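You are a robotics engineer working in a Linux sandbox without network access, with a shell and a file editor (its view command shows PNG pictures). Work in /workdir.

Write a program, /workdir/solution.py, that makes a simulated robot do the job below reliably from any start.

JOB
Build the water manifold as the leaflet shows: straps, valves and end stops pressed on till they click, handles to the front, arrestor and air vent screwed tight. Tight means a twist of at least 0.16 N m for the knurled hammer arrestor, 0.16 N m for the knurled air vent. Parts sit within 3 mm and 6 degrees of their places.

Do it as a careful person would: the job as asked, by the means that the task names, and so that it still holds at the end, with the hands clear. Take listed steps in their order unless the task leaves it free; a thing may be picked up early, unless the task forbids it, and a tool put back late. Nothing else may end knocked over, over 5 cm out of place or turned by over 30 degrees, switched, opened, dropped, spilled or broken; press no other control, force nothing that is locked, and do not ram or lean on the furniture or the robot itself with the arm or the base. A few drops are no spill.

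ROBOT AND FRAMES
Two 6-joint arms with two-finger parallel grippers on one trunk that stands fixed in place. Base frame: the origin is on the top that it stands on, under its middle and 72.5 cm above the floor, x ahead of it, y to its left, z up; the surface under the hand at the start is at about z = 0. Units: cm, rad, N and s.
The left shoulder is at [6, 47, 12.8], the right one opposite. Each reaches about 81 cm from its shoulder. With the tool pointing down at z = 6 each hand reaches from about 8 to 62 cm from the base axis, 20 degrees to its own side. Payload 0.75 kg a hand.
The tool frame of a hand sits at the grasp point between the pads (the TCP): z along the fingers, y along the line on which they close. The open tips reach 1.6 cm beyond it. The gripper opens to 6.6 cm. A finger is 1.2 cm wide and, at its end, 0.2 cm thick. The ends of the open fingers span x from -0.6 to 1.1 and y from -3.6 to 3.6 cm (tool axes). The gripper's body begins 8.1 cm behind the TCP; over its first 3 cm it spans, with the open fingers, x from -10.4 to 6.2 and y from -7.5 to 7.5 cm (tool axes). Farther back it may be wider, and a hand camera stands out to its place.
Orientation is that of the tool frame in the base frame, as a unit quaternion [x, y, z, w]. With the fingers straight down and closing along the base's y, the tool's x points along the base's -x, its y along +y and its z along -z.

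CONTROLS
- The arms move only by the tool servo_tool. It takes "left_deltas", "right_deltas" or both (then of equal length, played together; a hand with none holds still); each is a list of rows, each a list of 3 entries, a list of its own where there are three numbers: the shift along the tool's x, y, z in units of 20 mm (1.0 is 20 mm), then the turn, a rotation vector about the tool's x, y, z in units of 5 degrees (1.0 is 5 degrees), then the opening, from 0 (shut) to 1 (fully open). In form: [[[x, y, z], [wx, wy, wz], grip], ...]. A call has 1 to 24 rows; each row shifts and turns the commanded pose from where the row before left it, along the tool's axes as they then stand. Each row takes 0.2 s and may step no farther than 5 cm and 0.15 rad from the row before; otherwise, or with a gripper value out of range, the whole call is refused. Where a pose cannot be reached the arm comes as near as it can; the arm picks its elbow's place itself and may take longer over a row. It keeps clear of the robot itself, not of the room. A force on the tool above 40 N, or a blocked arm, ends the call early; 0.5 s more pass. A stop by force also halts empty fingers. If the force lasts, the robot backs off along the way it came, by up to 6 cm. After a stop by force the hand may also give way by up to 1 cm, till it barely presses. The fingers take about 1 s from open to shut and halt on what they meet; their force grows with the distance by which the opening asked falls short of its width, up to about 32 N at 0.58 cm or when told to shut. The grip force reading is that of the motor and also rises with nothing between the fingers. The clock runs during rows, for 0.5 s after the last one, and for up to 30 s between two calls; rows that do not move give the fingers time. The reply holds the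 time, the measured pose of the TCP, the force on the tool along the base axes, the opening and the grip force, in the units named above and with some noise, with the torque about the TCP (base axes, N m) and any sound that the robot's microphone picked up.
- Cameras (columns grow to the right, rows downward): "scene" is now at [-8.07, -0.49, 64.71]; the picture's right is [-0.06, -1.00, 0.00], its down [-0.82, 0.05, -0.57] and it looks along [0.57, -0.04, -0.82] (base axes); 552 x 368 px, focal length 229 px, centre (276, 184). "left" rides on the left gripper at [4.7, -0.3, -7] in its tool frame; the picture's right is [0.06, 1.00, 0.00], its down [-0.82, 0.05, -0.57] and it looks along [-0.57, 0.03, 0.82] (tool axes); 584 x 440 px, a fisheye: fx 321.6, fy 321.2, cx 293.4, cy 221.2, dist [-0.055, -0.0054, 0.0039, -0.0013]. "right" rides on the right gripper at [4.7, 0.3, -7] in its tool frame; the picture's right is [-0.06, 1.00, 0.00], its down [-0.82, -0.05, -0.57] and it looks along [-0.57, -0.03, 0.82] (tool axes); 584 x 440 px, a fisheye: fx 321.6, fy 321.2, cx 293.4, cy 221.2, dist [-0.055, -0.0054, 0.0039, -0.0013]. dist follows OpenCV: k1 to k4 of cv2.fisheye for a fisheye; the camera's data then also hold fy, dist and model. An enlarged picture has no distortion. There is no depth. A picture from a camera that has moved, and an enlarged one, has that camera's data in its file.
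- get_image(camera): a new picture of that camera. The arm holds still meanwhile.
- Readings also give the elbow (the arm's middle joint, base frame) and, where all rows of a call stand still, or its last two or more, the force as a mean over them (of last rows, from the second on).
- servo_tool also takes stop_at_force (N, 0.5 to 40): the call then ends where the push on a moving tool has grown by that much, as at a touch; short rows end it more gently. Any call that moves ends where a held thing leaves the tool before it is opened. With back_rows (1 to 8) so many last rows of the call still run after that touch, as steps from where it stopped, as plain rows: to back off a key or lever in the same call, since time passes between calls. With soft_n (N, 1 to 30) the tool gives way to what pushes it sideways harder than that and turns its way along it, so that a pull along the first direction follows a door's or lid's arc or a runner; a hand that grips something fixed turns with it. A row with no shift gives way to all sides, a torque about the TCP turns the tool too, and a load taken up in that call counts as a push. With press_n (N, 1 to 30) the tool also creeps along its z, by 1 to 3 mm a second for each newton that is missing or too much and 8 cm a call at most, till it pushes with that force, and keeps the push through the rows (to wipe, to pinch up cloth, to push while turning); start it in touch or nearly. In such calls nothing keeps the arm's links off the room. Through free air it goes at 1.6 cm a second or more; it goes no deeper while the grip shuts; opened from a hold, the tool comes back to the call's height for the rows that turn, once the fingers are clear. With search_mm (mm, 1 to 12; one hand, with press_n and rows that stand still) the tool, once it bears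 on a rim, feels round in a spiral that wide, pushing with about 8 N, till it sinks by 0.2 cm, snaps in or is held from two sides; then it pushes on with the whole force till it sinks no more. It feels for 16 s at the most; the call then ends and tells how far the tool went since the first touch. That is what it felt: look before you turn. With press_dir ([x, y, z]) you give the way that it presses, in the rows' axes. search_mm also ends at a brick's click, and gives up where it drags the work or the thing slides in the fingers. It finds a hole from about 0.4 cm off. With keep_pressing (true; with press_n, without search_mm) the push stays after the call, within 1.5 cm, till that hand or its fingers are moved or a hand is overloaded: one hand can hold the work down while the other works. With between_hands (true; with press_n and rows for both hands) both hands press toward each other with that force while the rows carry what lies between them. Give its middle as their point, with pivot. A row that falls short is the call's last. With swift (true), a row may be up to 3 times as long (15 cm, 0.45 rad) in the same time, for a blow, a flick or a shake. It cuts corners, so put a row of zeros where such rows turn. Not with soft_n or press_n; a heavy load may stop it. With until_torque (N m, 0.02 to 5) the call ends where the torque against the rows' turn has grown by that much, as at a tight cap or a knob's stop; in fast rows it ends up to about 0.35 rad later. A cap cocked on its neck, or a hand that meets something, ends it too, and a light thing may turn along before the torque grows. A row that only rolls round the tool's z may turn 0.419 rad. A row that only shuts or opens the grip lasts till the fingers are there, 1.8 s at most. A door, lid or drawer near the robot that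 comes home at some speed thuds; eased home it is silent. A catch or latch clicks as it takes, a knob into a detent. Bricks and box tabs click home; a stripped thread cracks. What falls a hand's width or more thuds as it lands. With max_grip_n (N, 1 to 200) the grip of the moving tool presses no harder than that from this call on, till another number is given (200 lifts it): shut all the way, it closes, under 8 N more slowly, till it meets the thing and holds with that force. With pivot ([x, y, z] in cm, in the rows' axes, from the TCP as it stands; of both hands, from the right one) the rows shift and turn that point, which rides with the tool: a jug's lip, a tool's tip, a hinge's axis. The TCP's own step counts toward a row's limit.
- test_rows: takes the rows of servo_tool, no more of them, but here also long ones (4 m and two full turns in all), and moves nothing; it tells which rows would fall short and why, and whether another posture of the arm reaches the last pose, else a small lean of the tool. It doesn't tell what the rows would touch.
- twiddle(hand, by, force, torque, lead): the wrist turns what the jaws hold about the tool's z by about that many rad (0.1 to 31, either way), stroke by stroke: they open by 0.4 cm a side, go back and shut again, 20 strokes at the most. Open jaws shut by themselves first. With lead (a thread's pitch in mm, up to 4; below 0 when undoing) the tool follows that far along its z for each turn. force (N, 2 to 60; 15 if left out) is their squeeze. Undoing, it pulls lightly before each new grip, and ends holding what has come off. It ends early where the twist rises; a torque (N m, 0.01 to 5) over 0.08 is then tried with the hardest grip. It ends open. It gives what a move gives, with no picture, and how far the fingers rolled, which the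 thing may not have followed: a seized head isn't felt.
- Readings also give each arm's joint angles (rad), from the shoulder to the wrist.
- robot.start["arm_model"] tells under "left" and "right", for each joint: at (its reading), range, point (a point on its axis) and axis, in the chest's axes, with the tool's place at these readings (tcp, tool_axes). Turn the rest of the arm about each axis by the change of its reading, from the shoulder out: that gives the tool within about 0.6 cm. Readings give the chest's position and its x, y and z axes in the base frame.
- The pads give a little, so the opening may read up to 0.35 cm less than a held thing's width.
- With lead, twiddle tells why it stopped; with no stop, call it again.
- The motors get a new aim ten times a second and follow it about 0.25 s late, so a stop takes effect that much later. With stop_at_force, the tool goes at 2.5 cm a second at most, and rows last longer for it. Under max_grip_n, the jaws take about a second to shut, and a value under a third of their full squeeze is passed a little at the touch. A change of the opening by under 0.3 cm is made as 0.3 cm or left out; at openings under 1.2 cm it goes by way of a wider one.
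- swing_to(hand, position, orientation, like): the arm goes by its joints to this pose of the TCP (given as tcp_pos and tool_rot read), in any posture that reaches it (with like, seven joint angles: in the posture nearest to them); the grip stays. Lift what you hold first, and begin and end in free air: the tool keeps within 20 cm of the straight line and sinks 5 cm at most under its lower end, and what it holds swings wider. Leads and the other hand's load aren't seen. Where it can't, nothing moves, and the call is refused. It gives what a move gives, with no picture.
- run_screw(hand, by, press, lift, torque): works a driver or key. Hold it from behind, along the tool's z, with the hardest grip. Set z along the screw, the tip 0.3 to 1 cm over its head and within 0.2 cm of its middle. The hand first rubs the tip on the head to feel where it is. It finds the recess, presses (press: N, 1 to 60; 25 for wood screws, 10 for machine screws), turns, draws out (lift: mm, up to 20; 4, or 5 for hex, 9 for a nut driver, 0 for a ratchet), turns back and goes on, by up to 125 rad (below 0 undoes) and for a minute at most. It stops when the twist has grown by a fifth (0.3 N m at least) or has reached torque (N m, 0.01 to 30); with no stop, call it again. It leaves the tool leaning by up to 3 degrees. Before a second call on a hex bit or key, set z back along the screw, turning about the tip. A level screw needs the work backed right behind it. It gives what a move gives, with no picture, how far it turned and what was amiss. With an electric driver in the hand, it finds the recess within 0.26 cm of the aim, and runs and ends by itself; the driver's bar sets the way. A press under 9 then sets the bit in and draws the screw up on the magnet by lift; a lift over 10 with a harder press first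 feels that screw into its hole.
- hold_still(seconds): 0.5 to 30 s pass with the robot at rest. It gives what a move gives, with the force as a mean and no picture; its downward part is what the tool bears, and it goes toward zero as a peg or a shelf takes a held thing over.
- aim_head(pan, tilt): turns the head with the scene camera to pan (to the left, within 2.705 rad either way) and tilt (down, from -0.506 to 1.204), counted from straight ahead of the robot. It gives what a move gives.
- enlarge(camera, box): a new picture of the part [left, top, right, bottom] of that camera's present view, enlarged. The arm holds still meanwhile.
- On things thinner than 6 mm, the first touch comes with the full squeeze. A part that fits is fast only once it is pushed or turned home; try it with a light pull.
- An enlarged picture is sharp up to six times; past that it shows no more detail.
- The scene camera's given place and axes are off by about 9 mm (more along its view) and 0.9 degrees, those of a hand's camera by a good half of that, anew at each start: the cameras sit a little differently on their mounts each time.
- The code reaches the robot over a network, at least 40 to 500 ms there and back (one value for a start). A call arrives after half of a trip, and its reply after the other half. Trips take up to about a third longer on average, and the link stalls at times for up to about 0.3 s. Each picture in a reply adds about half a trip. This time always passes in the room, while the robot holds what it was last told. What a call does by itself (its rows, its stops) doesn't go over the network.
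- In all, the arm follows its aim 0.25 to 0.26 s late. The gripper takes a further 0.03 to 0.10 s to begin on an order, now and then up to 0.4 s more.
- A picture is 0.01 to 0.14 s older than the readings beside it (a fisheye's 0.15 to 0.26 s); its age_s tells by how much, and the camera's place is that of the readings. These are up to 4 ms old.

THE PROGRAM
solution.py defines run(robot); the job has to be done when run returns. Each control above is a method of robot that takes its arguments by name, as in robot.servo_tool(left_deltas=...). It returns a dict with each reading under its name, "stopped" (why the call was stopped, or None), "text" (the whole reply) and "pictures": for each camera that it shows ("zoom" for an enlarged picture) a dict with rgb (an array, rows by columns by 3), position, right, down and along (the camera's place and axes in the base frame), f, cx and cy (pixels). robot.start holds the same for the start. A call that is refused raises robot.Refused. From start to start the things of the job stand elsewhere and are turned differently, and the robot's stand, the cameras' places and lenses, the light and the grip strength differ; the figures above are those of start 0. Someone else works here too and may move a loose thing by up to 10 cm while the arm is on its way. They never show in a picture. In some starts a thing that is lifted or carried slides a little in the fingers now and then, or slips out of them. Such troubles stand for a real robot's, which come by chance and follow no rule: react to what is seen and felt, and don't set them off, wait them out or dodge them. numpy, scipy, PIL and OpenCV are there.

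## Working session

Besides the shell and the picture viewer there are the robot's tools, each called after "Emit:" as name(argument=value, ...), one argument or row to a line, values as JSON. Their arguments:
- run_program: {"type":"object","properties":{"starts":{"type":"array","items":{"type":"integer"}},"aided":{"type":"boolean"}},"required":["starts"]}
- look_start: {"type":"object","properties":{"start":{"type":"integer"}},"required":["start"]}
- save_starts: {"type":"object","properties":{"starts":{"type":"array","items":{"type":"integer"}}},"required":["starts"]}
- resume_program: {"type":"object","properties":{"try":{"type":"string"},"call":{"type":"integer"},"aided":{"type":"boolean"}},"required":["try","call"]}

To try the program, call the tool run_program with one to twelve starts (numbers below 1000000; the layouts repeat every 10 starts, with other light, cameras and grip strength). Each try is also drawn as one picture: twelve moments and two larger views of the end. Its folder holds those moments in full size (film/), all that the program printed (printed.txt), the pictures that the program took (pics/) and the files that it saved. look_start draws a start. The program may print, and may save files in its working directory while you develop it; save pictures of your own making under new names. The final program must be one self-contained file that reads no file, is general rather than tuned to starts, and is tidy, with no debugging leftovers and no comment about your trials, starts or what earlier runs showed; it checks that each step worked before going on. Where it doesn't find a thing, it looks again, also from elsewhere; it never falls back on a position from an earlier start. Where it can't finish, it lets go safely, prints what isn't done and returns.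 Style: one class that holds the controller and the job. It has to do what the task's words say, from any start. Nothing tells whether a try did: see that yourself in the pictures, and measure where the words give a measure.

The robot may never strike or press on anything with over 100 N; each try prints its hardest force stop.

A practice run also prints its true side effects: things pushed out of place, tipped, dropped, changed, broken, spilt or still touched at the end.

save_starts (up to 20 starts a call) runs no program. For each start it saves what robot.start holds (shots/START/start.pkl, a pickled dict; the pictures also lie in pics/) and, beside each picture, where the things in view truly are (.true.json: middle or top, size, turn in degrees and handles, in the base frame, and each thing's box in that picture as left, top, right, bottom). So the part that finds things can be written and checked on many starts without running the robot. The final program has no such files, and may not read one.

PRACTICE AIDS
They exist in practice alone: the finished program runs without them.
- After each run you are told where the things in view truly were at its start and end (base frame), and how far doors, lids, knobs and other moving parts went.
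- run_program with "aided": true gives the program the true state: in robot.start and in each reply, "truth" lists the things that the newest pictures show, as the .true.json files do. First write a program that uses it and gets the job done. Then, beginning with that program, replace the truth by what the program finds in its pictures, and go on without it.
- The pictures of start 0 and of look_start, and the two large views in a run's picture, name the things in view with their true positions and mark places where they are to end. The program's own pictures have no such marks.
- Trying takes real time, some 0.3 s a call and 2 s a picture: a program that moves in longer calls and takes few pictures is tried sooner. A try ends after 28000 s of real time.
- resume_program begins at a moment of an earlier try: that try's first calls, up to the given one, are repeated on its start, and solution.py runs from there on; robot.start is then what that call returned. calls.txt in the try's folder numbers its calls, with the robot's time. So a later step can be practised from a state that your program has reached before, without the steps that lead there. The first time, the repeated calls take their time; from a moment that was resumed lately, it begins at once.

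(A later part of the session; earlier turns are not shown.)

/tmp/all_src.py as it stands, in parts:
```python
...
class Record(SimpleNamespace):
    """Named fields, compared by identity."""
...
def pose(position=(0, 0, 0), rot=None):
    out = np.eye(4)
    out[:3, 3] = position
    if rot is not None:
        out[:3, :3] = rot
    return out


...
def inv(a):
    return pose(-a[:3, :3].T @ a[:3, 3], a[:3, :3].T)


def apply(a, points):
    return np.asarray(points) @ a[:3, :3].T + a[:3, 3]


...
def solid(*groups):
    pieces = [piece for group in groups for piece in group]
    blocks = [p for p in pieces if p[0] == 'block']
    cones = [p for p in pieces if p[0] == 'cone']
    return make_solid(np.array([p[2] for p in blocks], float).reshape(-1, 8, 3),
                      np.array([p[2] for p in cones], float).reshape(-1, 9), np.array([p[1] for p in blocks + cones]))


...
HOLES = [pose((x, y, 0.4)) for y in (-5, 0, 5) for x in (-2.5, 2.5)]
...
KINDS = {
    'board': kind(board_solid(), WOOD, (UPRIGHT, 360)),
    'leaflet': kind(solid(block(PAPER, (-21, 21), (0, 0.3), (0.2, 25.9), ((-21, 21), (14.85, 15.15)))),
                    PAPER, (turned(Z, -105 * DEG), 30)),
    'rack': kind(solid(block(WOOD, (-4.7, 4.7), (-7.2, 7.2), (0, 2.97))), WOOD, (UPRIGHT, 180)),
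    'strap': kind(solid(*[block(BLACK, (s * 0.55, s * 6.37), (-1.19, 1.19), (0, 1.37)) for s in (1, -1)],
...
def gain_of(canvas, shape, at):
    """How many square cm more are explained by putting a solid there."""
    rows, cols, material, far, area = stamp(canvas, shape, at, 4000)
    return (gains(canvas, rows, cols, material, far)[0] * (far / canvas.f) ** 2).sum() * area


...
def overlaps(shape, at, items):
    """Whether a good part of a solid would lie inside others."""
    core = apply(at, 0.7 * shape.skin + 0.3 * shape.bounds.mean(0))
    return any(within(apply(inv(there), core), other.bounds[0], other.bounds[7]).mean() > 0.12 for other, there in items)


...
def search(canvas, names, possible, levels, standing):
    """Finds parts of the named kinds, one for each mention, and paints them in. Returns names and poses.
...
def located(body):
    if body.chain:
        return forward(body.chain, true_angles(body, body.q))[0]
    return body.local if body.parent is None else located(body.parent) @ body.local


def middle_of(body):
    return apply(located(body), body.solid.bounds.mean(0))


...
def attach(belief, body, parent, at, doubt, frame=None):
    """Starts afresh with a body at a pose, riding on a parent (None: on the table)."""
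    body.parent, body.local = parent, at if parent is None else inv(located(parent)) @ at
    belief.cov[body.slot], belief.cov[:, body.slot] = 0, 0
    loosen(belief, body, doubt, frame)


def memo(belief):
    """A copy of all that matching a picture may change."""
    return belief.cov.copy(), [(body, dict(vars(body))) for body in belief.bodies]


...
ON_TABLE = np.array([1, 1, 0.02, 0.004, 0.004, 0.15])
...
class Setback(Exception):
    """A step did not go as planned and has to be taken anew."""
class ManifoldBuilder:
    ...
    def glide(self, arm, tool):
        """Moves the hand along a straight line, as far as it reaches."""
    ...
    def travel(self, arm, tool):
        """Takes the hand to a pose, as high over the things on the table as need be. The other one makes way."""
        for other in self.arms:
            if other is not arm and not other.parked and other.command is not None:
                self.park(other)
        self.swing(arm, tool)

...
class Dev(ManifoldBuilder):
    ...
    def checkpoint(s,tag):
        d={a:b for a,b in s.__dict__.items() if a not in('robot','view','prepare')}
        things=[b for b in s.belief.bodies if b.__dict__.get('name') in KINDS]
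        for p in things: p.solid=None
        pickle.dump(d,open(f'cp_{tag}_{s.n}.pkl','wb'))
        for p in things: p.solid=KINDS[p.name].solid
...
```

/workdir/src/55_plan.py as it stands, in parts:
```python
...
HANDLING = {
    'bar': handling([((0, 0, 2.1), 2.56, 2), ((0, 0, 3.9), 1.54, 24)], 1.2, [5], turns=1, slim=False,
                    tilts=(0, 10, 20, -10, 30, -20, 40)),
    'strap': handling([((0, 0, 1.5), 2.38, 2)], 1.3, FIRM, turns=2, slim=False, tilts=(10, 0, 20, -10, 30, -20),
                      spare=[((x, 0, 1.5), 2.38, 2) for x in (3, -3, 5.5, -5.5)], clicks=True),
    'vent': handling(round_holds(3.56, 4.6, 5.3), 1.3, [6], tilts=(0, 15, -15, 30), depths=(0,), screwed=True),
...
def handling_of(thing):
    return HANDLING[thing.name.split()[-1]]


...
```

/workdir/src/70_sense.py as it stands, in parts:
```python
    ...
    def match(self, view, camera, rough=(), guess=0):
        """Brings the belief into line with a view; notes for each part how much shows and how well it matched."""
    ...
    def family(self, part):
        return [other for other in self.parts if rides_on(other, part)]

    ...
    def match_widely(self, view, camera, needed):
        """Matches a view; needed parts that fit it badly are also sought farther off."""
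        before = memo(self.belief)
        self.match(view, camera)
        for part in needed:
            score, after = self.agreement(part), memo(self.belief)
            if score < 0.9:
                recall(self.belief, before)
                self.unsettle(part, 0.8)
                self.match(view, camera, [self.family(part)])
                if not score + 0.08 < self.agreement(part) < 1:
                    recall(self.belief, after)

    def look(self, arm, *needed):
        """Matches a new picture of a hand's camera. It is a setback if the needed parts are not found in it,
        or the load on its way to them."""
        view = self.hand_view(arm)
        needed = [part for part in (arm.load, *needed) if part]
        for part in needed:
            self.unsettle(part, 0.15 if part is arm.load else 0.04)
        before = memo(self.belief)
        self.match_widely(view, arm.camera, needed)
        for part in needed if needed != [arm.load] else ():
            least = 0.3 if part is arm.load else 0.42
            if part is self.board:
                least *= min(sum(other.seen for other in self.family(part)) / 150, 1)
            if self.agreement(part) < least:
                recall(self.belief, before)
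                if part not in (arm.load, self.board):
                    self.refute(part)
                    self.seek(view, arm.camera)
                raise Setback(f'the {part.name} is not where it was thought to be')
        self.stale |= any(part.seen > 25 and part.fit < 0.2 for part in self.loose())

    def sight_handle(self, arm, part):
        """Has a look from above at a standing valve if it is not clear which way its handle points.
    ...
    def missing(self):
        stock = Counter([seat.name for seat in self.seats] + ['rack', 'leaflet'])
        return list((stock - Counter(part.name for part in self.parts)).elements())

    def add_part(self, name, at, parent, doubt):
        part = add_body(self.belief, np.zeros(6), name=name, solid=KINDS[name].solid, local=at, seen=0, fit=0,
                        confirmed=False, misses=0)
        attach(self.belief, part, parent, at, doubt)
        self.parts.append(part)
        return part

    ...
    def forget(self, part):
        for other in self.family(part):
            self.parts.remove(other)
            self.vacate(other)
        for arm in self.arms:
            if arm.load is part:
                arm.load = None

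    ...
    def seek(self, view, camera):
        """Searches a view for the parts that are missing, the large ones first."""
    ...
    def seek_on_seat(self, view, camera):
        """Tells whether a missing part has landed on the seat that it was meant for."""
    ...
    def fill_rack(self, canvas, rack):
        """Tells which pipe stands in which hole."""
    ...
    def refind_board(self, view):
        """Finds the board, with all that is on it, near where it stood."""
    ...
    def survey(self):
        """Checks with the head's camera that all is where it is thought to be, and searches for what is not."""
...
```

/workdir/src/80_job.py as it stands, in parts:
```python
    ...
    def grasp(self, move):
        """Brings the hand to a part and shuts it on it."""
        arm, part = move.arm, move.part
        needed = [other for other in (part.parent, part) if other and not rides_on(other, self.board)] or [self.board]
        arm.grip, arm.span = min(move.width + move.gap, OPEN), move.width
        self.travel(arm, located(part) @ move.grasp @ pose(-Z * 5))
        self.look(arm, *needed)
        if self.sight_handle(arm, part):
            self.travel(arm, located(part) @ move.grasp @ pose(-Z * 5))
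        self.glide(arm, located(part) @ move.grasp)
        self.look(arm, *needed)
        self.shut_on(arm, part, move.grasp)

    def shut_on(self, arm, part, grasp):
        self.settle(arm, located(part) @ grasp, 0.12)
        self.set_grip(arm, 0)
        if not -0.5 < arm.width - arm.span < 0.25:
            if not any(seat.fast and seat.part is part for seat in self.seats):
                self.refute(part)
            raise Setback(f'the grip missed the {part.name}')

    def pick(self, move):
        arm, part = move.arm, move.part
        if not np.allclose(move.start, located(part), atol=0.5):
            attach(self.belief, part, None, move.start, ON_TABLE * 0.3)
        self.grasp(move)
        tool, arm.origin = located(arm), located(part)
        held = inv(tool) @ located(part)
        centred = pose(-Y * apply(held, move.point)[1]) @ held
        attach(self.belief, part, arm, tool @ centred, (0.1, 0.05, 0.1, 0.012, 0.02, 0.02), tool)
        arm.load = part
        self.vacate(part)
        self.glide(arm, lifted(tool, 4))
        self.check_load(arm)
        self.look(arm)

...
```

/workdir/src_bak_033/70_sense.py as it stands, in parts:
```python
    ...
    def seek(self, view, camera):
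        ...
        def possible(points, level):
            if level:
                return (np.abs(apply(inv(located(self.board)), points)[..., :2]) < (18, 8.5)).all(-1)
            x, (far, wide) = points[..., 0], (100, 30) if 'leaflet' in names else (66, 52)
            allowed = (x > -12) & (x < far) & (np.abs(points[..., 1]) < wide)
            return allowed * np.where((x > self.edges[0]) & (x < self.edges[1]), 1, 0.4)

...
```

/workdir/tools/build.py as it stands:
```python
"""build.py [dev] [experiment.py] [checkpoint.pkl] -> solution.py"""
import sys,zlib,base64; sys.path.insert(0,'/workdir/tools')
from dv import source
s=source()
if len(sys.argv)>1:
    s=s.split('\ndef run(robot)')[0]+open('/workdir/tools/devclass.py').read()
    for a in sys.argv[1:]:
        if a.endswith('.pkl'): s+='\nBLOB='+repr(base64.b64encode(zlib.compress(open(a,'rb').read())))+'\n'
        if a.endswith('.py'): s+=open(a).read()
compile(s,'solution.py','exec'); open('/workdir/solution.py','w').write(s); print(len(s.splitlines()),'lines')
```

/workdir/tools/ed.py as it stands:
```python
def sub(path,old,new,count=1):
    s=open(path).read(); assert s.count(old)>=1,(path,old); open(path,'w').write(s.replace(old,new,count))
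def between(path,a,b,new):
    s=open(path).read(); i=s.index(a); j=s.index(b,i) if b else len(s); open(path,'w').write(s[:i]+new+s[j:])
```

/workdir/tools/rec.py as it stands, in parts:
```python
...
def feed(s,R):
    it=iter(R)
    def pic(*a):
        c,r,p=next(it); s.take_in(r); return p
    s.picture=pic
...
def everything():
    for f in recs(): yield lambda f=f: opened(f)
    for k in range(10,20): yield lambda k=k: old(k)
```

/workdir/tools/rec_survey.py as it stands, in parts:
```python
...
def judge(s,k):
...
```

```bash
cd /workdir; cat > /tmp/e2.py <<'E'
import sys; sys.path.insert(0,'/workdir/tools')
from ed import *
P='/workdir/src/55_plan.py'; S='/workdir/src/70_sense.py'; J='/workdir/src/80_job.py'
between(S,"    def seek(self, view, camera):","    def seek_on_seat(",'''    def seek(self, view, camera):
        """Searches a view for the parts that are missing, the large ones first."""
        self.seek_kinds(view, camera, ['board'])
        self.seek_kinds(view, camera, ['blue bar', 'red bar', 'rack'])
        self.seek_in_rack(view, camera)
        self.seek_kinds(view, camera, ['leaflet'])
        self.seek_kinds(view, camera, HANDLING)
        self.seek_on_seat(view, camera)

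    def seek_kinds(self, view, camera, kinds):
        """Searches the table for missing parts of some kinds, and the board too once something has gone astray."""
        def possible(points, level):
            if level:
                return (np.abs(apply(inv(located(self.board)), points)[..., :2]) < (18, 8.5)).all(-1)
            x, (far, wide) = points[..., 0], (100, 30) if 'leaflet' in kinds else (min(66, self.edges[1]), 52)
            allowed = (x > -12) & (x < far) & (np.abs(points[..., 1]) < wide)
            return allowed * np.where((x > self.edges[0]) & (x < self.edges[1]), 1, 0.4)

        names = [name for name in self.missing() if name in kinds or name.split()[-1] in kinds]
        if not names:
            return
        standing = [(part.solid, located(part)) for part in self.parts if part.name not in ('board', 'leaflet')]
        levels = (0, 1.8) if self.refuted and self.board else (0,)
        for name, at in search(self.canvas(view, camera), names, possible, levels, standing):
            middle = apply(at, KINDS[name].solid.bounds.mean(0))
            if camera is not self.scene or all(np.linalg.norm(middle - spot) > 1.2 for spot in self.refuted):
                part = self.add_part(name, at, None, ON_TABLE * (0.5 if kinds is HANDLING else 1.5))
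                if name == 'board':
                    self.seats[0].part, self.seats[0].done = part, True
        self.match(view, camera)

''')
between(S,"    def fill_rack(","    def refind_board(",'''    def seek_in_rack(self, view, camera):
        """Tells in which holes of the rack the missing pipes stand."""
        names = {name for name in self.missing() if 'pipe' in name}
        for rack in [part for part in self.parts if part.name == 'rack' and names]:
            canvas = self.canvas(view, camera)
            options = [(gain_of(canvas, KINDS[name].solid, at), name, at)
                       for name in names for at in located(rack) @ HOLES]
            for gain, name, at in sorted(options, key=lambda option: -option[0]):
                pipes = [(pipe.solid, located(pipe)) for pipe in self.family(rack) if pipe is not rack]
                if gain > 0.5 and name in self.missing() and not overlaps(KINDS[name].solid, at, pipes):
                    self.add_part(name, at, rack, (0.05, 0.05, 0.02, 0.01, 0.01, 0))
            self.match(view, camera)

''')
E
python3 /tmp/e2.py; cat tools/rec.py; cd tools; mkdir -p /tmp/rs; cat > /tmp/gains.py <<'E'
import sys; sys.path.insert(0,'/workdir/tools')
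from rec_survey import *
G=list(everything())
for get in G[int(sys.argv[1])::2]:
    k,st,R=get()
    s=Dev(Record(start=st)); feed(s,R[:5]); s.n=k; t0=time.time()
    old=s.seek_in_rack; gs=[]
    def spy(view,camera):
        for rack in [p for p in s.parts if p.name=='rack']:
            c=s.canvas(view,camera); gs.append([round(max(gain_of(c,KINDS[n].solid,at) for n in('blue pipe','red pipe')),1) for at in located(rack)@HOLES])
        old(view,camera)
    s.seek_in_rack=spy; s.survey(); del s.picture; del s.seek_in_rack
    print(k,f'{time.time()-t0:.0f}s',s.edges.ravel().round(),f'{s.scene.gain:.2f} missing',s.missing(),'|',judge(s,k),'gains',[float(g) for g in sorted(gs[0])] if gs else None,flush=True)
    s.checkpoint('S')
E
(OMP_NUM_THREADS=1 timeout 570 python3 /tmp/gains.py 0 > /tmp/a.txt 2>&1 & OMP_NUM_THREADS=1 timeout 570 python3 /tmp/gains.py 1 > /tmp/b.txt 2>&1; wait); cat /tmp/a.txt /tmp/b.txt | cut -c1-260
```

```text
import sys; sys.path.insert(0,'/workdir/tools')
from off import *
NAMES={'blue manifold bar':'blue bar','red manifold bar':'red bar','blue pex pipe':'blue pipe','red pex pipe':'red pipe','blue shut-off valve':'blue valve','red shut-off valve':'red valve','knurled hammer arrestor':'arrestor','brass end stop':'end stop'}
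def truth(k):
    T=[]
    for f in glob.glob(f'/workdir/shots/{k%10}/pics/*.true.json'):
        for t in json.load(open(f))['things']:
            n=NAMES.get(t['name'],t['name'])
            if not any(n==m and np.linalg.norm(np.array(t['centre'])-c)<0.5 for m,c in T): T.append((n,np.array(t['centre'])))
    return T
def recs(): return sorted(glob.glob('/workdir/runs/*/rec.pkl'),key=lambda f:int(f.split('start')[1].split('/')[0])%10)
def opened(f):
    st,R=pickle.load(open(f,'rb'))
    R=[(c,r,dict(p,rgb=cv2.imdecode(p['rgb'],1))) for c,r,p in R]
    k=int(f.split('start')[1].split('/')[0]); return k,st,R
def feed(s,R):
    it=iter(R)
    def pic(*a):
        c,r,p=next(it); s.take_in(r); return p
    s.picture=pic
os.makedirs('/tmp/rec',exist_ok=True); os.chdir('/tmp/rec')
def populate(s,k,doubt=0.25):
    for n,at in pickle.load(open('/workdir/layouts.pkl','rb'))[k%10]:
        p=s.add_part(n,at,None,ON_TABLE*doubt)
        if n=='board': s.seats[0].part,s.seats[0].done=p,True
def old(k):
    L=pickle.load(open(f'/workdir/runs/009_start{k}/log.pkl','rb'))['log']; st=pickle.load(open(f'/workdir/shots/{k%10}/start.pkl','rb'))
    return k,st,[('scene',l['r'],l['pic']) for l in L[:5]]
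def everything():
    for f in recs(): yield lambda f=f: opened(f)
    for k in range(10,20): yield lambda k=k: old(k)
100 25s [-7. 71.] 0.97 missing [] |  gains [6.3, 6.8, 6.9, 7.0, 7.0, 7.2]
102 20s [-10.  72.] 0.95 missing [] |  gains [5.8, 5.9, 6.0, 6.1, 6.1, 6.2]
104 19s [-9. 74.] 1.01 missing [] |  gains [5.1, 5.5, 5.5, 5.7, 6.1, 6.2]
106 20s [-9. 75.] 1.10 missing [] |  gains [5.1, 5.3, 5.4, 5.6, 5.8, 5.9]
108 25s [-12.  70.] 1.10 missing [] |  gains [4.8, 5.2, 5.2, 5.3, 5.4, 5.6]
10 23s [-6. 77.] 0.89 missing [] |  gains [6.3, 6.4, 6.6, 6.9, 6.9, 7.3]
12 25s [-9. 75.] 0.99 missing [] |  gains [5.5, 5.6, 5.7, 5.8, 6.0, 6.0]
14 19s [-10.  72.] 1.00 missing [] |  gains [5.3, 5.3, 5.3, 5.6, 5.6, 5.7]
16 20s [-11.  71.] 0.92 missing [] |  gains [5.5, 5.6, 6.0, 6.0, 6.1, 6.1]
18 22s [-11.  71.] 1.02 missing [] |  gains [5.5, 5.5, 5.6, 5.9, 6.3, 6.4]
101 23s [-11.  50.] 0.89 missing [] |  gains [5.4, 5.6, 5.6, 5.9, 5.9, 6.0]
103 20s [-9. 71.] 1.00 missing [] |  gains [5.8, 6.2, 6.4, 6.5, 6.5, 6.8]
105 24s [-6. 77.] 1.12 missing [] |  gains [5.5, 6.2, 6.4, 6.5, 6.5, 6.6]
7 22s [-19.  63.] 0.90 missing [] |  gains [4.2, 4.3, 4.8, 4.9, 4.9, 4.9]
109 26s [-17.  60.] 0.97 missing [] |  gains [4.7, 4.7, 4.7, 4.9, 5.1, 5.3]
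11 20s [-16.  93.] 0.84 missing [] |  gains [5.4, 5.7, 5.7, 5.9, 6.0, 6.3]
13 21s [-11.  74.] 0.98 missing [] |  gains [5.5, 5.7, 5.9, 6.0, 6.2, 6.4]
15 23s [-6. 78.] 1.22 missing ['vent'] |  gains [6.4, 6.5, 6.6, 6.6, 6.7, 6.7]
17 26s [-19.  62.] 0.93 missing [] |  gains [4.4, 4.7, 4.9, 5.0, 5.1, 5.1]
19 26s [-20.  63.] 0.99 missing [] |  gains [4.3, 4.4, 4.6, 4.7, 4.7, 4.9]
```

```bash
cd /workdir; cat > /tmp/e3.py <<'E'
import sys; sys.path.insert(0,'/workdir/tools')
from ed import *
P='/workdir/src/55_plan.py'; S='/workdir/src/70_sense.py'; J='/workdir/src/80_job.py'
sub(S,"(min(66, self.edges[1]), 52)","(66, 52)")
between(J,"    def pick(self, move):","        tool, arm.origin","""    def pick(self, move):
        arm, part = move.arm, move.part
        if not np.allclose(move.start, located(part), atol=0.5):
            attach(self.belief, part, None, move.start, ON_TABLE * 0.3)
        try:
            self.grasp(move)
        except Setback:
            self.forget(part)
            raise
""")
sub(J,"""        self.travel(arm, located(part) @ move.grasp @ pose(-Z * 5))
        self.look(arm, *needed)
        if self.sight_handle(arm, part):
            self.travel(arm, located(part) @ move.grasp @ pose(-Z * 5))
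        self.glide(arm, located(part) @ move.grasp)
        self.look(arm, *needed)
        self.shut_on(arm, part, move.grasp)
""","""        self.travel(arm, located(part) @ move.grasp @ pose(-Z * 5))
        expected = middle_of(part)
        self.look(arm, *needed)
        if self.sight_handle(arm, part):
            self.travel(arm, located(part) @ move.grasp @ pose(-Z * 5))
        self.glide(arm, located(part) @ move.grasp)
        self.look(arm, *needed)
        if not handling_of(part).slim and np.linalg.norm(middle_of(part) - expected) > 0.7:
            raise Setback(f'the {part.name} has been moved')
        self.shut_on(arm, part, move.grasp)
""")
E
python3 /tmp/e3.py; grep -n "def forget" -A8 src/70_sense.py; grep -h "moved" runs/03[0-3]*/log.txt | grep -E "bar|strap" | cut -c1-140
```

```text
146:    def forget(self, part):
147-        for other in self.family(part):
148-            self.parts.remove(other)
149-            self.vacate(other)
150-        for arm in self.arms:
151-            if arm.load is part:
152-                arm.load = None
153-
154-    def refute(self, part):
[270 486s]   look board 534/0.64 moved [-0.26 0.61 -0.01 0.14 -0.23 -0.72]  | poor blue_bar:62/0.40
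[101 191s]   look strap 127/0.65 moved [-0.43 0.11 0.00 -0.02 -0.00 -0.56]  | poor 
[104 202s]   look strap 138/0.80 moved [-0.08 -0.51 0.00 0.02 -0.01 -0.02]  | poor 
[459 737s]   look board 456/0.43 moved [-0.40 0.79 0.00 -0.04 -0.17 -0.64]  | poor blue_bar:131/0.22 arrestor:120/0.09
[483 770s]   look board 444/0.46 moved [-1.24 1.84 0.01 -0.06 0.03 -2.02]  | poor blue_bar:114/0.25 arrestor:104/0.11
[48 104s]   look red_bar 322/0.66 moved [0.60 0.92 -0.01 0.14 0.15 -0.03]  | poor 
[50 106s]   look red_bar 294/0.58 moved [0.11 -1.46 -0.00 0.18 0.15 -0.09]  | poor 
```

```bash
cd /workdir; cat > /tmp/e4.py <<'E'
import sys; sys.path.insert(0,'/workdir/tools')
from ed import *
P='/workdir/src/55_plan.py'; S='/workdir/src/70_sense.py'; J='/workdir/src/80_job.py'
sub(J,"        expected = middle_of(part)\n","")
sub(J,"""        if not handling_of(part).slim and np.linalg.norm(middle_of(part) - expected) > 0.7:
            raise Setback(f'the {part.name} has been moved')
""","")
sub(S,"""        before = memo(self.belief)
        self.match_widely(view, arm.camera, needed)
""","""        before = memo(self.belief)
        bars = {part: middle_of(part) for part in needed if 'bar' in part.name and part is not arm.load}
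        self.match_widely(view, arm.camera, needed)
""")
sub(S,"""        self.stale |= any(""","""        if any(np.linalg.norm(middle_of(bar) - expected) > 0.7 for bar, expected in bars.items()):
            raise Setback('a bar has been moved, and its stubs could be mistaken for one another')
        self.stale |= any(""")
E
python3 /tmp/e4.py; python3 tools/build.py dev
```

```text
2215 lines
```

Emit:
run_program(
  starts=[150,152,153,154,155,156,158,159],
)

```text
start 150: the program ran to its end; ended at 979 s after 538 calls; force stops 0; side effects: none; picture: runs/034_start150/film.png
truly, at the start (base frame, cm): blue manifold bar middle [51.1, -7.0, 2.4], turned -90.0 degrees; blue pex pipe middle [43.0, 32.7, 4.9], turned -90.0 degrees; blue pex pipe middle [48.0, 32.7, 4.9], turned -90.0 degrees; blue pex pipe middle [53.0, 32.8, 4.9], turned -90.0 degrees; blue pex pipe middle [43.0, 27.7, 4.9], turned -90.0 degrees; red manifold bar middle [44.5, 1.5, 2.4], turned -87.0 degrees; red pex pipe middle [48.0, 27.7, 4.9], turned -90.0 degrees; red pex pipe middle [53.0, 27.8, 4.9], turned -90.0 degrees; blue shut-off valve middle [19.9, 21.1, 3.1], turned -82.0 degrees; blue shut-off valve middle [25.6, 27.8, 3.1], turned -75.0 degrees; blue shut-off valve middle [16.6, 26.7, 3.1], turned -68.0 degrees; blue shut-off valve middle [32.9, 25.1, 3.1], turned -98.0 degrees; knurled hammer arrestor middle [41.7, -25.2, 5.4], turned -74.0 degrees; red shut-off valve middle [17.1, -17.0, 3.1], turned -81.0 degrees; red shut-off valve middle [23.1, -31.4, 3.1], turned -83.0 degrees; brass end stop middle [23.3, -24.1, 1.5], turned -93.0 degrees
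truly, at the end (base frame, cm): blue manifold bar middle [36.2, 0.1, 5.4], turned -90.0 degrees; blue pex pipe middle [43.0, 32.7, 4.9], turned -90.0 degrees; blue pex pipe middle [48.0, 32.7, 4.9], turned -90.0 degrees; blue pex pipe middle [53.0, 32.8, 4.9], turned -90.0 degrees; blue pex pipe middle [43.0, 27.7, 4.9], turned -90.0 degrees; red manifold bar middle [27.8, 0.0, 5.4], turned -90.0 degrees; red pex pipe middle [48.0, 27.7, 4.9], turned -90.0 degrees; red pex pipe middle [53.0, 27.8, 4.9], turned -90.0 degrees; blue shut-off valve middle [35.5, 5.5, 8.7], turned -91.0 degrees; blue shut-off valve middle [35.5, -5.3, 8.7], turned -91.0 degrees; blue shut-off valve middle [35.5, 10.9, 8.7], turned -90.0 degrees; blue shut-off valve middle [35.5, 0.1, 8.7], turned -91.0 degrees; knurled hammer arrestor middle [36.2, -10.7, 11.0], turned -77.0 degrees; red shut-off valve middle [27.2, 10.8, 8.7], turned -90.0 degrees; red shut-off valve middle [17.5, 6.4, 3.1], turned -90.0 degrees; brass end stop middle [23.3, -24.1, 1.5], turned -93.0 degrees
red valve: the arm was stopped on its way
red valve: out of reach
red valve: the red valve did not go on
red valve: the red valve is not home
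red valve: the red valve is not home
red valve: no hand can get at the red valve
red valve: no hand can get at the red valve
red valve: no hand can get at the red valve
red valve: no hand can get at the red valve
red valve: no hand can get at the red valve
red valve: no hand can get at the red valve
Not done: red valve, end stop, end stop, blue pipe, blue pipe, blue pipe, blue pipe, red pipe, red pipe

start 152: the program ran to its end; ended at 1312 s after 654 calls; force stops 0; side effects: none; picture: runs/034_start152/film.png
truly, at the start (base frame, cm): blue manifold bar middle [43.4, -6.2, 2.4], turned -92.0 degrees; blue pex pipe middle [40.4, 27.6, 4.9], turned -95.0 degrees; blue pex pipe middle [45.4, 27.2, 4.9], turned -95.0 degrees; blue pex pipe middle [50.4, 26.7, 4.9], turned -95.0 degrees; blue pex pipe middle [40.0, 22.7, 4.9], turned -95.0 degrees; red manifold bar middle [8.6, -11.5, 2.4], turned -92.0 degrees; red pex pipe middle [44.9, 22.2, 4.9], turned -95.0 degrees; red pex pipe middle [49.9, 21.7, 4.9], turned -95.0 degrees; blue shut-off valve middle [18.4, 18.1, 3.1], turned -112.0 degrees; blue shut-off valve middle [10.6, 18.6, 1.2], turned -75.0 degrees; blue shut-off valve middle [31.4, 26.3, 3.1], turned -52.0 degrees; blue shut-off valve middle [31.2, 20.3, 3.1], turned -70.0 degrees; knurled hammer arrestor middle [45.0, -26.3, 5.4], turned -87.0 degrees; red shut-off valve middle [14.5, -24.5, 3.1], turned -62.0 degrees; red shut-off valve middle [22.6, -35.4, 3.1], turned -106.0 degrees; brass end stop middle [25.3, -28.3, 1.5], turned -86.0 degrees
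truly, at the end (base frame, cm): blue manifold bar middle [31.2, -4.9, 5.4], turned -90.0 degrees; blue pex pipe middle [31.2, -10.3, 14.1], turned -93.0 degrees; blue pex pipe middle [31.2, 0.5, 14.1], turned -119.0 degrees; blue pex pipe middle [31.3, 5.9, 14.1], turned -119.0 degrees; blue pex pipe middle [31.2, -4.9, 14.1], turned -119.0 degrees; red manifold bar middle [22.8, -4.9, 5.4], turned -90.0 degrees; red pex pipe middle [22.8, 0.5, 14.1], turned -145.0 degrees; red pex pipe middle [22.8, 5.8, 14.1], turned -130.0 degrees; blue shut-off valve middle [30.6, 0.5, 8.7], turned -90.0 degrees; blue shut-off valve middle [30.6, 5.9, 8.7], turned -90.0 degrees; blue shut-off valve middle [30.6, -10.3, 8.7], turned -91.0 degrees; blue shut-off valve middle [30.6, -4.9, 8.7], turned -90.0 degrees; knurled hammer arrestor middle [31.2, -15.7, 11.0], turned -57.0 degrees; red shut-off valve middle [22.2, 5.9, 8.7], turned -91.0 degrees; red shut-off valve middle [22.2, 0.5, 8.7], turned -89.0 degrees; brass end stop middle [22.8, -4.9, 7.1], turned -58.0 degrees
The manifold is built.

start 153: the program ran to its end; ended at 1274 s after 626 calls; force stops 0; side effects: none; picture: runs/034_start153/film.png
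truly, at the start (base frame, cm): blue manifold bar middle [45.4, -4.6, 2.4], turned -88.0 degrees; blue pex pipe middle [42.3, 26.5, 4.9], turned -88.0 degrees; blue pex pipe middle [47.3, 26.7, 4.9], turned -88.0 degrees; blue pex pipe middle [52.3, 26.8, 4.9], turned -88.0 degrees; blue pex pipe middle [42.5, 21.5, 4.9], turned -88.0 degrees; red manifold bar middle [39.7, -3.2, 2.4], turned -92.0 degrees; red pex pipe middle [47.5, 21.7, 4.9], turned -88.0 degrees; red pex pipe middle [52.5, 21.8, 4.9], turned -88.0 degrees; blue shut-off valve middle [14.1, 6.1, 3.1], turned -90.0 degrees; blue shut-off valve middle [11.3, 19.2, 1.2], turned -27.0 degrees; blue shut-off valve middle [20.6, 26.5, 3.1], turned -66.0 degrees; blue shut-off valve middle [33.0, 20.0, 3.1], turned -114.0 degrees; knurled hammer arrestor middle [34.4, -26.4, 5.4], turned -88.0 degrees; red shut-off valve middle [7.4, -22.4, 3.1], turned -65.0 degrees; red shut-off valve middle [17.9, -35.5, 3.1], turned -101.0 degrees; brass end stop middle [40.0, -28.2, 1.5], turned -78.0 degrees
truly, at the end (base frame, cm): blue manifold bar middle [31.2, -5.0, 5.4], turned -90.0 degrees; blue pex pipe middle [31.2, -10.4, 14.1], turned -92.0 degrees; blue pex pipe middle [31.2, -5.0, 14.1], turned -120.0 degrees; blue pex pipe middle [31.2, 0.4, 14.1], turned -120.0 degrees; blue pex pipe middle [31.2, 5.8, 14.1], turned -104.0 degrees; red manifold bar middle [22.8, -5.0, 5.4], turned -90.0 degrees; red pex pipe middle [22.8, 0.4, 14.1], turned -147.0 degrees; red pex pipe middle [22.8, 5.7, 14.1], turned -132.0 degrees; blue shut-off valve middle [30.5, 0.4, 8.7], turned -91.0 degrees; blue shut-off valve middle [30.5, 5.8, 8.7], turned -90.0 degrees; blue shut-off valve middle [30.5, -5.0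, 8.7], turned -90.0 degrees; blue shut-off valve middle [30.6, -10.4, 8.7], turned -92.0 degrees; knurled hammer arrestor middle [31.2, -15.8, 11.0], turned -87.0 degrees; red shut-off valve middle [22.1, 5.8, 8.7], turned -90.0 degrees; red shut-off valve middle [22.1, 0.3, 8.7], turned -89.0 degrees; brass end stop middle [22.8, -10.4, 7.1], turned -167.0 degrees
end stop: the end stop is not where it was thought to be
The manifold is built.

start 154: the program ran to its end; ended at 1307 s after 678 calls; force stops 0; side effects: none; picture: runs/034_start154/film.png
truly, at the start (base frame, cm): blue manifold bar middle [45.6, -8.8, 2.4], turned -90.0 degrees; blue pex pipe middle [36.7, 24.2, 4.9], turned -93.0 degrees; blue pex pipe middle [41.7, 24.0, 4.9], turned -93.0 degrees; blue pex pipe middle [46.7, 23.7, 4.9], turned -93.0 degrees; blue pex pipe middle [36.4, 19.2, 4.9], turned -93.0 degrees; red manifold bar middle [40.8, -6.1, 2.4], turned -89.0 degrees; red pex pipe middle [41.4, 19.0, 4.9], turned -93.0 degrees; red pex pipe middle [46.4, 18.7, 4.9], turned -93.0 degrees; blue shut-off valve middle [10.8, 14.7, 3.1], turned -118.0 degrees; blue shut-off valve middle [14.2, 22.3, 1.2], turned -17.0 degrees; blue shut-off valve middle [7.2, 31.1, 3.1], turned -79.0 degrees; blue shut-off valve middle [23.2, 22.2, 3.1], turned -116.0 degrees; knurled hammer arrestor middle [34.6, -28.0, 5.4], turned -74.0 degrees; red shut-off valve middle [12.0, -16.8, 3.1], turned -110.0 degrees; red shut-off valve middle [11.4, -30.7, 3.1], turned -99.0 degrees; brass end stop middle [24.4, -28.2, 1.5], turned -96.0 degrees
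truly, at the end (base frame, cm): blue manifold bar middle [31.2, -4.9, 5.4], turned -90.0 degrees; blue pex pipe middle [31.2, -10.3, 14.1], turned -91.0 degrees; blue pex pipe middle [31.2, -4.9, 14.1], turned -121.0 degrees; blue pex pipe middle [31.2, 0.5, 14.1], turned -117.0 degrees; blue pex pipe middle [31.2, 5.8, 14.1], turned -104.0 degrees; red manifold bar middle [22.8, -5.0, 5.4], turned -90.0 degrees; red pex pipe middle [22.7, 0.3, 14.1], turned -131.0 degrees; red pex pipe middle [22.7, 5.8, 14.1], turned -134.0 degrees; blue shut-off valve middle [30.5, -4.9, 8.7], turned -92.0 degrees; blue shut-off valve middle [30.5, 5.9, 8.7], turned -89.0 degrees; blue shut-off valve middle [30.5, 0.5, 8.7], turned -90.0 degrees; blue shut-off valve middle [30.5, -10.3, 8.7], turned -92.0 degrees; knurled hammer arrestor middle [31.2, -15.7, 11.0], turned -90.0 degrees; red shut-off valve middle [22.1, 5.8, 8.7], turned -90.0 degrees; red shut-off valve middle [22.1, 0.4, 8.7], turned -89.0 degrees; brass end stop middle [22.8, -5.0, 7.1], turned -109.0 degrees
The manifold is built.

start 155: the program ran to its end; ended at 1007 s after 563 calls; force stops 0; side effects: none; picture: runs/034_start155/film.png
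truly, at the start (base frame, cm): blue manifold bar middle [50.2, -4.0, 2.4], turned -90.0 degrees; blue pex pipe middle [44.0, 32.1, 4.9], turned -96.0 degrees; blue pex pipe middle [49.0, 31.6, 4.9], turned -96.0 degrees; blue pex pipe middle [53.9, 31.1, 4.9], turned -96.0 degrees; blue pex pipe middle [43.5, 27.1, 4.9], turned -96.0 degrees; red manifold bar middle [44.8, 0.4, 2.4], turned -90.0 degrees; red pex pipe middle [48.4, 26.6, 4.9], turned -96.0 degrees; red pex pipe middle [53.4, 26.1, 4.9], turned -96.0 degrees; blue shut-off valve middle [15.3, 15.9, 3.1], turned -71.0 degrees; blue shut-off valve middle [12.6, 29.6, 3.1], turned -100.0 degrees; blue shut-off valve middle [19.5, 27.1, 3.1], turned -79.0 degrees; blue shut-off valve middle [22.5, 22.0, 3.1], turned -86.0 degrees; knurled hammer arrestor middle [44.8, -23.3, 5.4], turned -94.0 degrees; red shut-off valve middle [19.3, -16.9, 3.1], turned -91.0 degrees; red shut-off valve middle [27.3, -31.1, 3.1], turned -51.0 degrees; brass end stop middle [26.1, -21.8, 1.5], turned -83.0 degrees
truly, at the end (base frame, cm): blue manifold bar middle [36.2, 0.0, 5.4], turned -90.0 degrees; blue pex pipe middle [36.2, -5.4, 14.1], turned -104.0 degrees; blue pex pipe middle [36.2, 5.4, 14.1], turned -119.0 degrees; blue pex pipe middle [36.2, 10.8, 14.1], turned -105.0 degrees; blue pex pipe middle [36.2, 0.0, 14.1], turned -136.0 degrees; red manifold bar middle [27.8, 0.0, 5.4], turned -90.0 degrees; red pex pipe middle [27.7, 5.4, 14.1], turned -134.0 degrees; red pex pipe middle [27.7, 10.8, 14.1], turned -138.0 degrees; blue shut-off valve middle [35.6, 10.8, 8.7], turned -91.0 degrees; blue shut-off valve middle [35.5, 5.4, 8.7], turned -90.0 degrees; blue shut-off valve middle [35.5, 0.0,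 8.7], turned -90.0 degrees; blue shut-off valve middle [35.5, -5.4, 8.7], turned -91.0 degrees; knurled hammer arrestor middle [36.2, -10.8, 11.0], turned -94.0 degrees; red shut-off valve middle [27.1, 5.3, 8.7], turned -89.0 degrees; red shut-off valve middle [27.1, 10.8, 8.7], turned -90.0 degrees; brass end stop middle [27.8, -5.4, 7.1], turned 125.0 degrees
The manifold is built.

start 156: the program ran to its end; ended at 1094 s after 551 calls; force stops 0; side effects: none; picture: runs/034_start156/film.png
truly, at the start (base frame, cm): blue manifold bar middle [46.8, -13.0, 2.4], turned 93.0 degrees; blue pex pipe middle [38.9, 26.8, 4.9], turned -87.0 degrees; blue pex pipe middle [43.9, 27.0, 4.9], turned -87.0 degrees; blue pex pipe middle [48.9, 27.3, 4.9], turned -87.0 degrees; blue pex pipe middle [39.1, 21.8, 4.9], turned -87.0 degrees; red manifold bar middle [40.6, -7.0, 2.4], turned -93.0 degrees; red pex pipe middle [44.1, 22.0, 4.9], turned -87.0 degrees; red pex pipe middle [49.1, 22.3, 4.9], turned -87.0 degrees; blue shut-off valve middle [20.9, 18.1, 1.2], turned -57.0 degrees; blue shut-off valve middle [13.1, 14.6, 3.1], turned -69.0 degrees; blue shut-off valve middle [7.6, 23.1, 3.1], turned -58.0 degrees; blue shut-off valve middle [30.2, 17.3, 3.1], turned -97.0 degrees; knurled hammer arrestor middle [40.6, -27.0, 5.4], turned -73.0 degrees; red shut-off valve middle [11.4, -19.1, 3.1], turned -92.0 degrees; red shut-off valve middle [18.7, -28.5, 3.1], turned -127.0 degrees; brass end stop middle [27.6, -27.6, 1.5], turned -82.0 degrees
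truly, at the end (base frame, cm): blue manifold bar middle [31.2, -5.0, 5.4], turned -90.0 degrees; blue pex pipe middle [38.9, 26.8, 4.9], turned -87.0 degrees; blue pex pipe middle [43.9, 27.0, 4.9], turned -87.0 degrees; blue pex pipe middle [48.9, 27.3, 4.9], turned -87.0 degrees; blue pex pipe middle [39.1, 21.8, 4.9], turned -87.0 degrees; red manifold bar middle [22.8, -4.9, 5.4], turned -90.0 degrees; red pex pipe middle [44.1, 22.0, 4.9], turned -87.0 degrees; red pex pipe middle [49.1, 22.3, 4.9], turned -87.0 degrees; blue shut-off valve middle [30.6, 0.4, 8.7], turned -90.0 degrees; blue shut-off valve middle [30.6, -10.4, 8.7], turned -92.0 degrees; blue shut-off valve middle [30.6, -5.0, 8.7], turned -90.0 degrees; blue shut-off valve middle [27.2, 17.0, 2.0], turned -86.0 degrees; knurled hammer arrestor middle [31.2, -15.8, 11.0], turned -74.0 degrees; red shut-off valve middle [11.4, -19.1, 3.1], turned -92.0 degrees; red shut-off valve middle [18.7, -28.5, 3.1], turned -127.0 degrees; brass end stop middle [27.6, -27.6, 1.5], turned -82.0 degrees
blue valve: the blue valve is not where it was thought to be
blue valve: the handle of the blue valve is not to the front
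blue valve: the blue valve is not where it was thought to be
blue valve: the blue valve is not where it was thought to be
blue valve: the blue valve is not where it was thought to be
blue valve: the blue valve is not where it was thought to be
blue valve: the blue valve is not where it was thought to be
blue valve: the blue valve is not where it was thought to be
blue valve: the blue valve is not where it was thought to be
blue valve: the blue valve is not where it was thought to be
blue valve: the blue valve is not where it was thought to be
blue valve: the blue valve is not where it was thought to be
Not done: blue valve, red valve, red valve, end stop, end stop, blue pipe, blue pipe, blue pipe, blue pipe, red pipe, red pipe

start 158: the program ran to its end; ended at 1093 s after 630 calls; force stops 0; side effects: none; picture: runs/034_start158/film.png
truly, at the start (base frame, cm): blue manifold bar middle [46.1, -4.9, 2.4], turned -89.0 degrees; blue pex pipe middle [34.7, 25.5, 4.9], turned -90.0 degrees; blue pex pipe middle [39.7, 25.5, 4.9], turned -90.0 degrees; blue pex pipe middle [44.7, 25.5, 4.9], turned -90.0 degrees; blue pex pipe middle [34.7, 20.5, 4.9], turned -90.0 degrees; red manifold bar middle [40.2, -6.5, 2.4], turned -88.0 degrees; red pex pipe middle [39.7, 20.5, 4.9], turned -90.0 degrees; red pex pipe middle [44.7, 20.5, 4.9], turned -90.0 degrees; blue shut-off valve middle [9.4, 7.5, 1.2], turned -90.0 degrees; blue shut-off valve middle [18.3, 25.0, 3.1], turned -56.0 degrees; blue shut-off valve middle [27.8, 25.8, 3.1], turned -106.0 degrees; blue shut-off valve middle [24.6, 17.6, 3.1], turned -104.0 degrees; knurled hammer arrestor middle [38.0, -27.3, 5.4], turned -95.0 degrees; red shut-off valve middle [11.6, -17.0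, 3.1], turned -105.0 degrees; red shut-off valve middle [17.1, -31.5, 3.1], turned -75.0 degrees; brass end stop middle [22.7, -27.7, 1.5], turned -95.0 degrees
truly, at the end (base frame, cm): blue manifold bar middle [31.2, -4.9, 5.4], turned -90.0 degrees; blue pex pipe middle [31.2, -4.9, 14.1], turned -120.0 degrees; blue pex pipe middle [31.2, 0.5, 14.1], turned -120.0 degrees; blue pex pipe middle [31.2, -10.3, 14.1], turned -30.0 degrees; blue pex pipe middle [31.2, 5.8, 14.1], turned -105.0 degrees; red manifold bar middle [22.8, -5.0, 5.4], turned -90.0 degrees; red pex pipe middle [22.7, 0.4, 14.1], turned -118.0 degrees; red pex pipe middle [22.7, 5.8, 14.1], turned -133.0 degrees; blue shut-off valve middle [30.5, 5.9, 8.7], turned -91.0 degrees; blue shut-off valve middle [30.5, 0.5, 8.7], turned -91.0 degrees; blue shut-off valve middle [30.5, -10.3, 8.7], turned -91.0 degrees; blue shut-off valve middle [30.5, -4.9, 8.7], turned -91.0 degrees; knurled hammer arrestor middle [31.2, -15.7, 11.0], turned -95.0 degrees; red shut-off valve middle [22.1, 0.4, 8.7], turned -89.0 degrees; red shut-off valve middle [22.1, 5.8, 8.7], turned -89.0 degrees; brass end stop middle [22.8, -10.4, 7.1], turned 163.0 degrees
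The manifold is built.

start 159: the program ran to its end; ended at 4179 s after 1791 calls; force stops 0; side effects: none; picture: runs/034_start159/film.png
truly, at the start (base frame, cm): blue manifold bar middle [35.6, -8.1, 2.4], turned -88.0 degrees; blue pex pipe middle [24.6, 25.3, 4.9], turned -93.0 degrees; blue pex pipe middle [29.6, 25.0, 4.9], turned -93.0 degrees; blue pex pipe middle [34.6, 24.7, 4.9], turned -93.0 degrees; blue pex pipe middle [24.3, 20.3, 4.9], turned -93.0 degrees; red manifold bar middle [29.1, -4.7, 2.4], turned -89.0 degrees; red pex pipe middle [29.3, 20.0, 4.9], turned -93.0 degrees; red pex pipe middle [34.3, 19.7, 4.9], turned -93.0 degrees; blue shut-off valve middle [8.4, 19.7, 3.1], turned -90.0 degrees; blue shut-off valve middle [-0.7, 12.9, 3.1], turned -108.0 degrees; blue shut-off valve middle [7.7, 31.1, 1.2], turned -132.0 degrees; blue shut-off valve middle [16.3, 18.8, 3.1], turned -84.0 degrees; knurled hammer arrestor middle [25.9, -26.7, 5.4], turned -85.0 degrees; red shut-off valve middle [7.1, -29.3, 3.1], turned -88.0 degrees; red shut-off valve middle [-2.9, -22.2, 3.1], turned -71.0 degrees; brass end stop middle [18.9, -28.6, 1.5], turned -98.0 degrees
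truly, at the end (base frame, cm): blue manifold bar middle [21.2, -5.0, 5.4], turned -90.0 degrees; blue pex pipe middle [24.3, 25.6, 4.9], turned -95.0 degrees; blue pex pipe middle [29.3, 25.2, 4.9], turned -95.0 degrees; blue pex pipe middle [34.3, 24.8, 4.9], turned -95.0 degrees; blue pex pipe middle [14.1, 20.8, 4.5], turned 120.0 degrees; red manifold bar middle [12.8, -5.0, 5.4], turned -90.0 degrees; red pex pipe middle [32.1, 9.4, 4.5], turned 161.0 degrees; red pex pipe middle [33.8, 19.8, 4.9], turned -95.0 degrees; blue shut-off valve middle [20.5, -10.4, 8.7], turned -91.0 degrees; blue shut-off valve middle [20.5, 0.4, 8.7], turned -91.0 degrees; blue shut-off valve middle [20.5, 5.8, 8.7], turned -90.0 degrees; blue shut-off valve middle [20.5, -5.0, 8.7], turned -90.0 degrees; knurled hammer arrestor middle [21.2, -15.8, 11.0], turned -71.0 degrees; red shut-off valve middle [12.1, 5.8, 8.7], turned -93.0 degrees; red shut-off valve middle [12.1, 0.4, 8.7], turned -90.0 degrees; brass end stop middle [12.8, -5.0, 7.1], turned -41.0 degrees
blue valve: the blue valve is not where it was thought to be
blue valve: the blue valve is not where it was thought to be
blue valve: the blue valve is not where it was thought to be
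blue valve: the blue valve is not where it was thought to be
blue valve: the blue valve is not where it was thought to be
blue valve: the blue valve is not where it was thought to be
blue valve: the blue valve is not where it was thought to be
blue valve: the blue valve is not where it was thought to be
end stop: no hand can take the end stop to its place
end stop: no hand can take the end stop to its place
end stop: no hand can take the end stop to its place
end stop: no hand can take the end stop to its place
end stop: no hand can take the end stop to its place
end stop: no hand can take the end stop to its place
end stop: no hand can take the end stop to its place
end stop: no hand can take the end stop to its place
end stop: no hand can take the end stop to its place
end stop: no hand can take the end stop to its place
Not done: end stop, blue pipe, blue pipe, blue pipe, blue pipe, red pipe, red pipe
```

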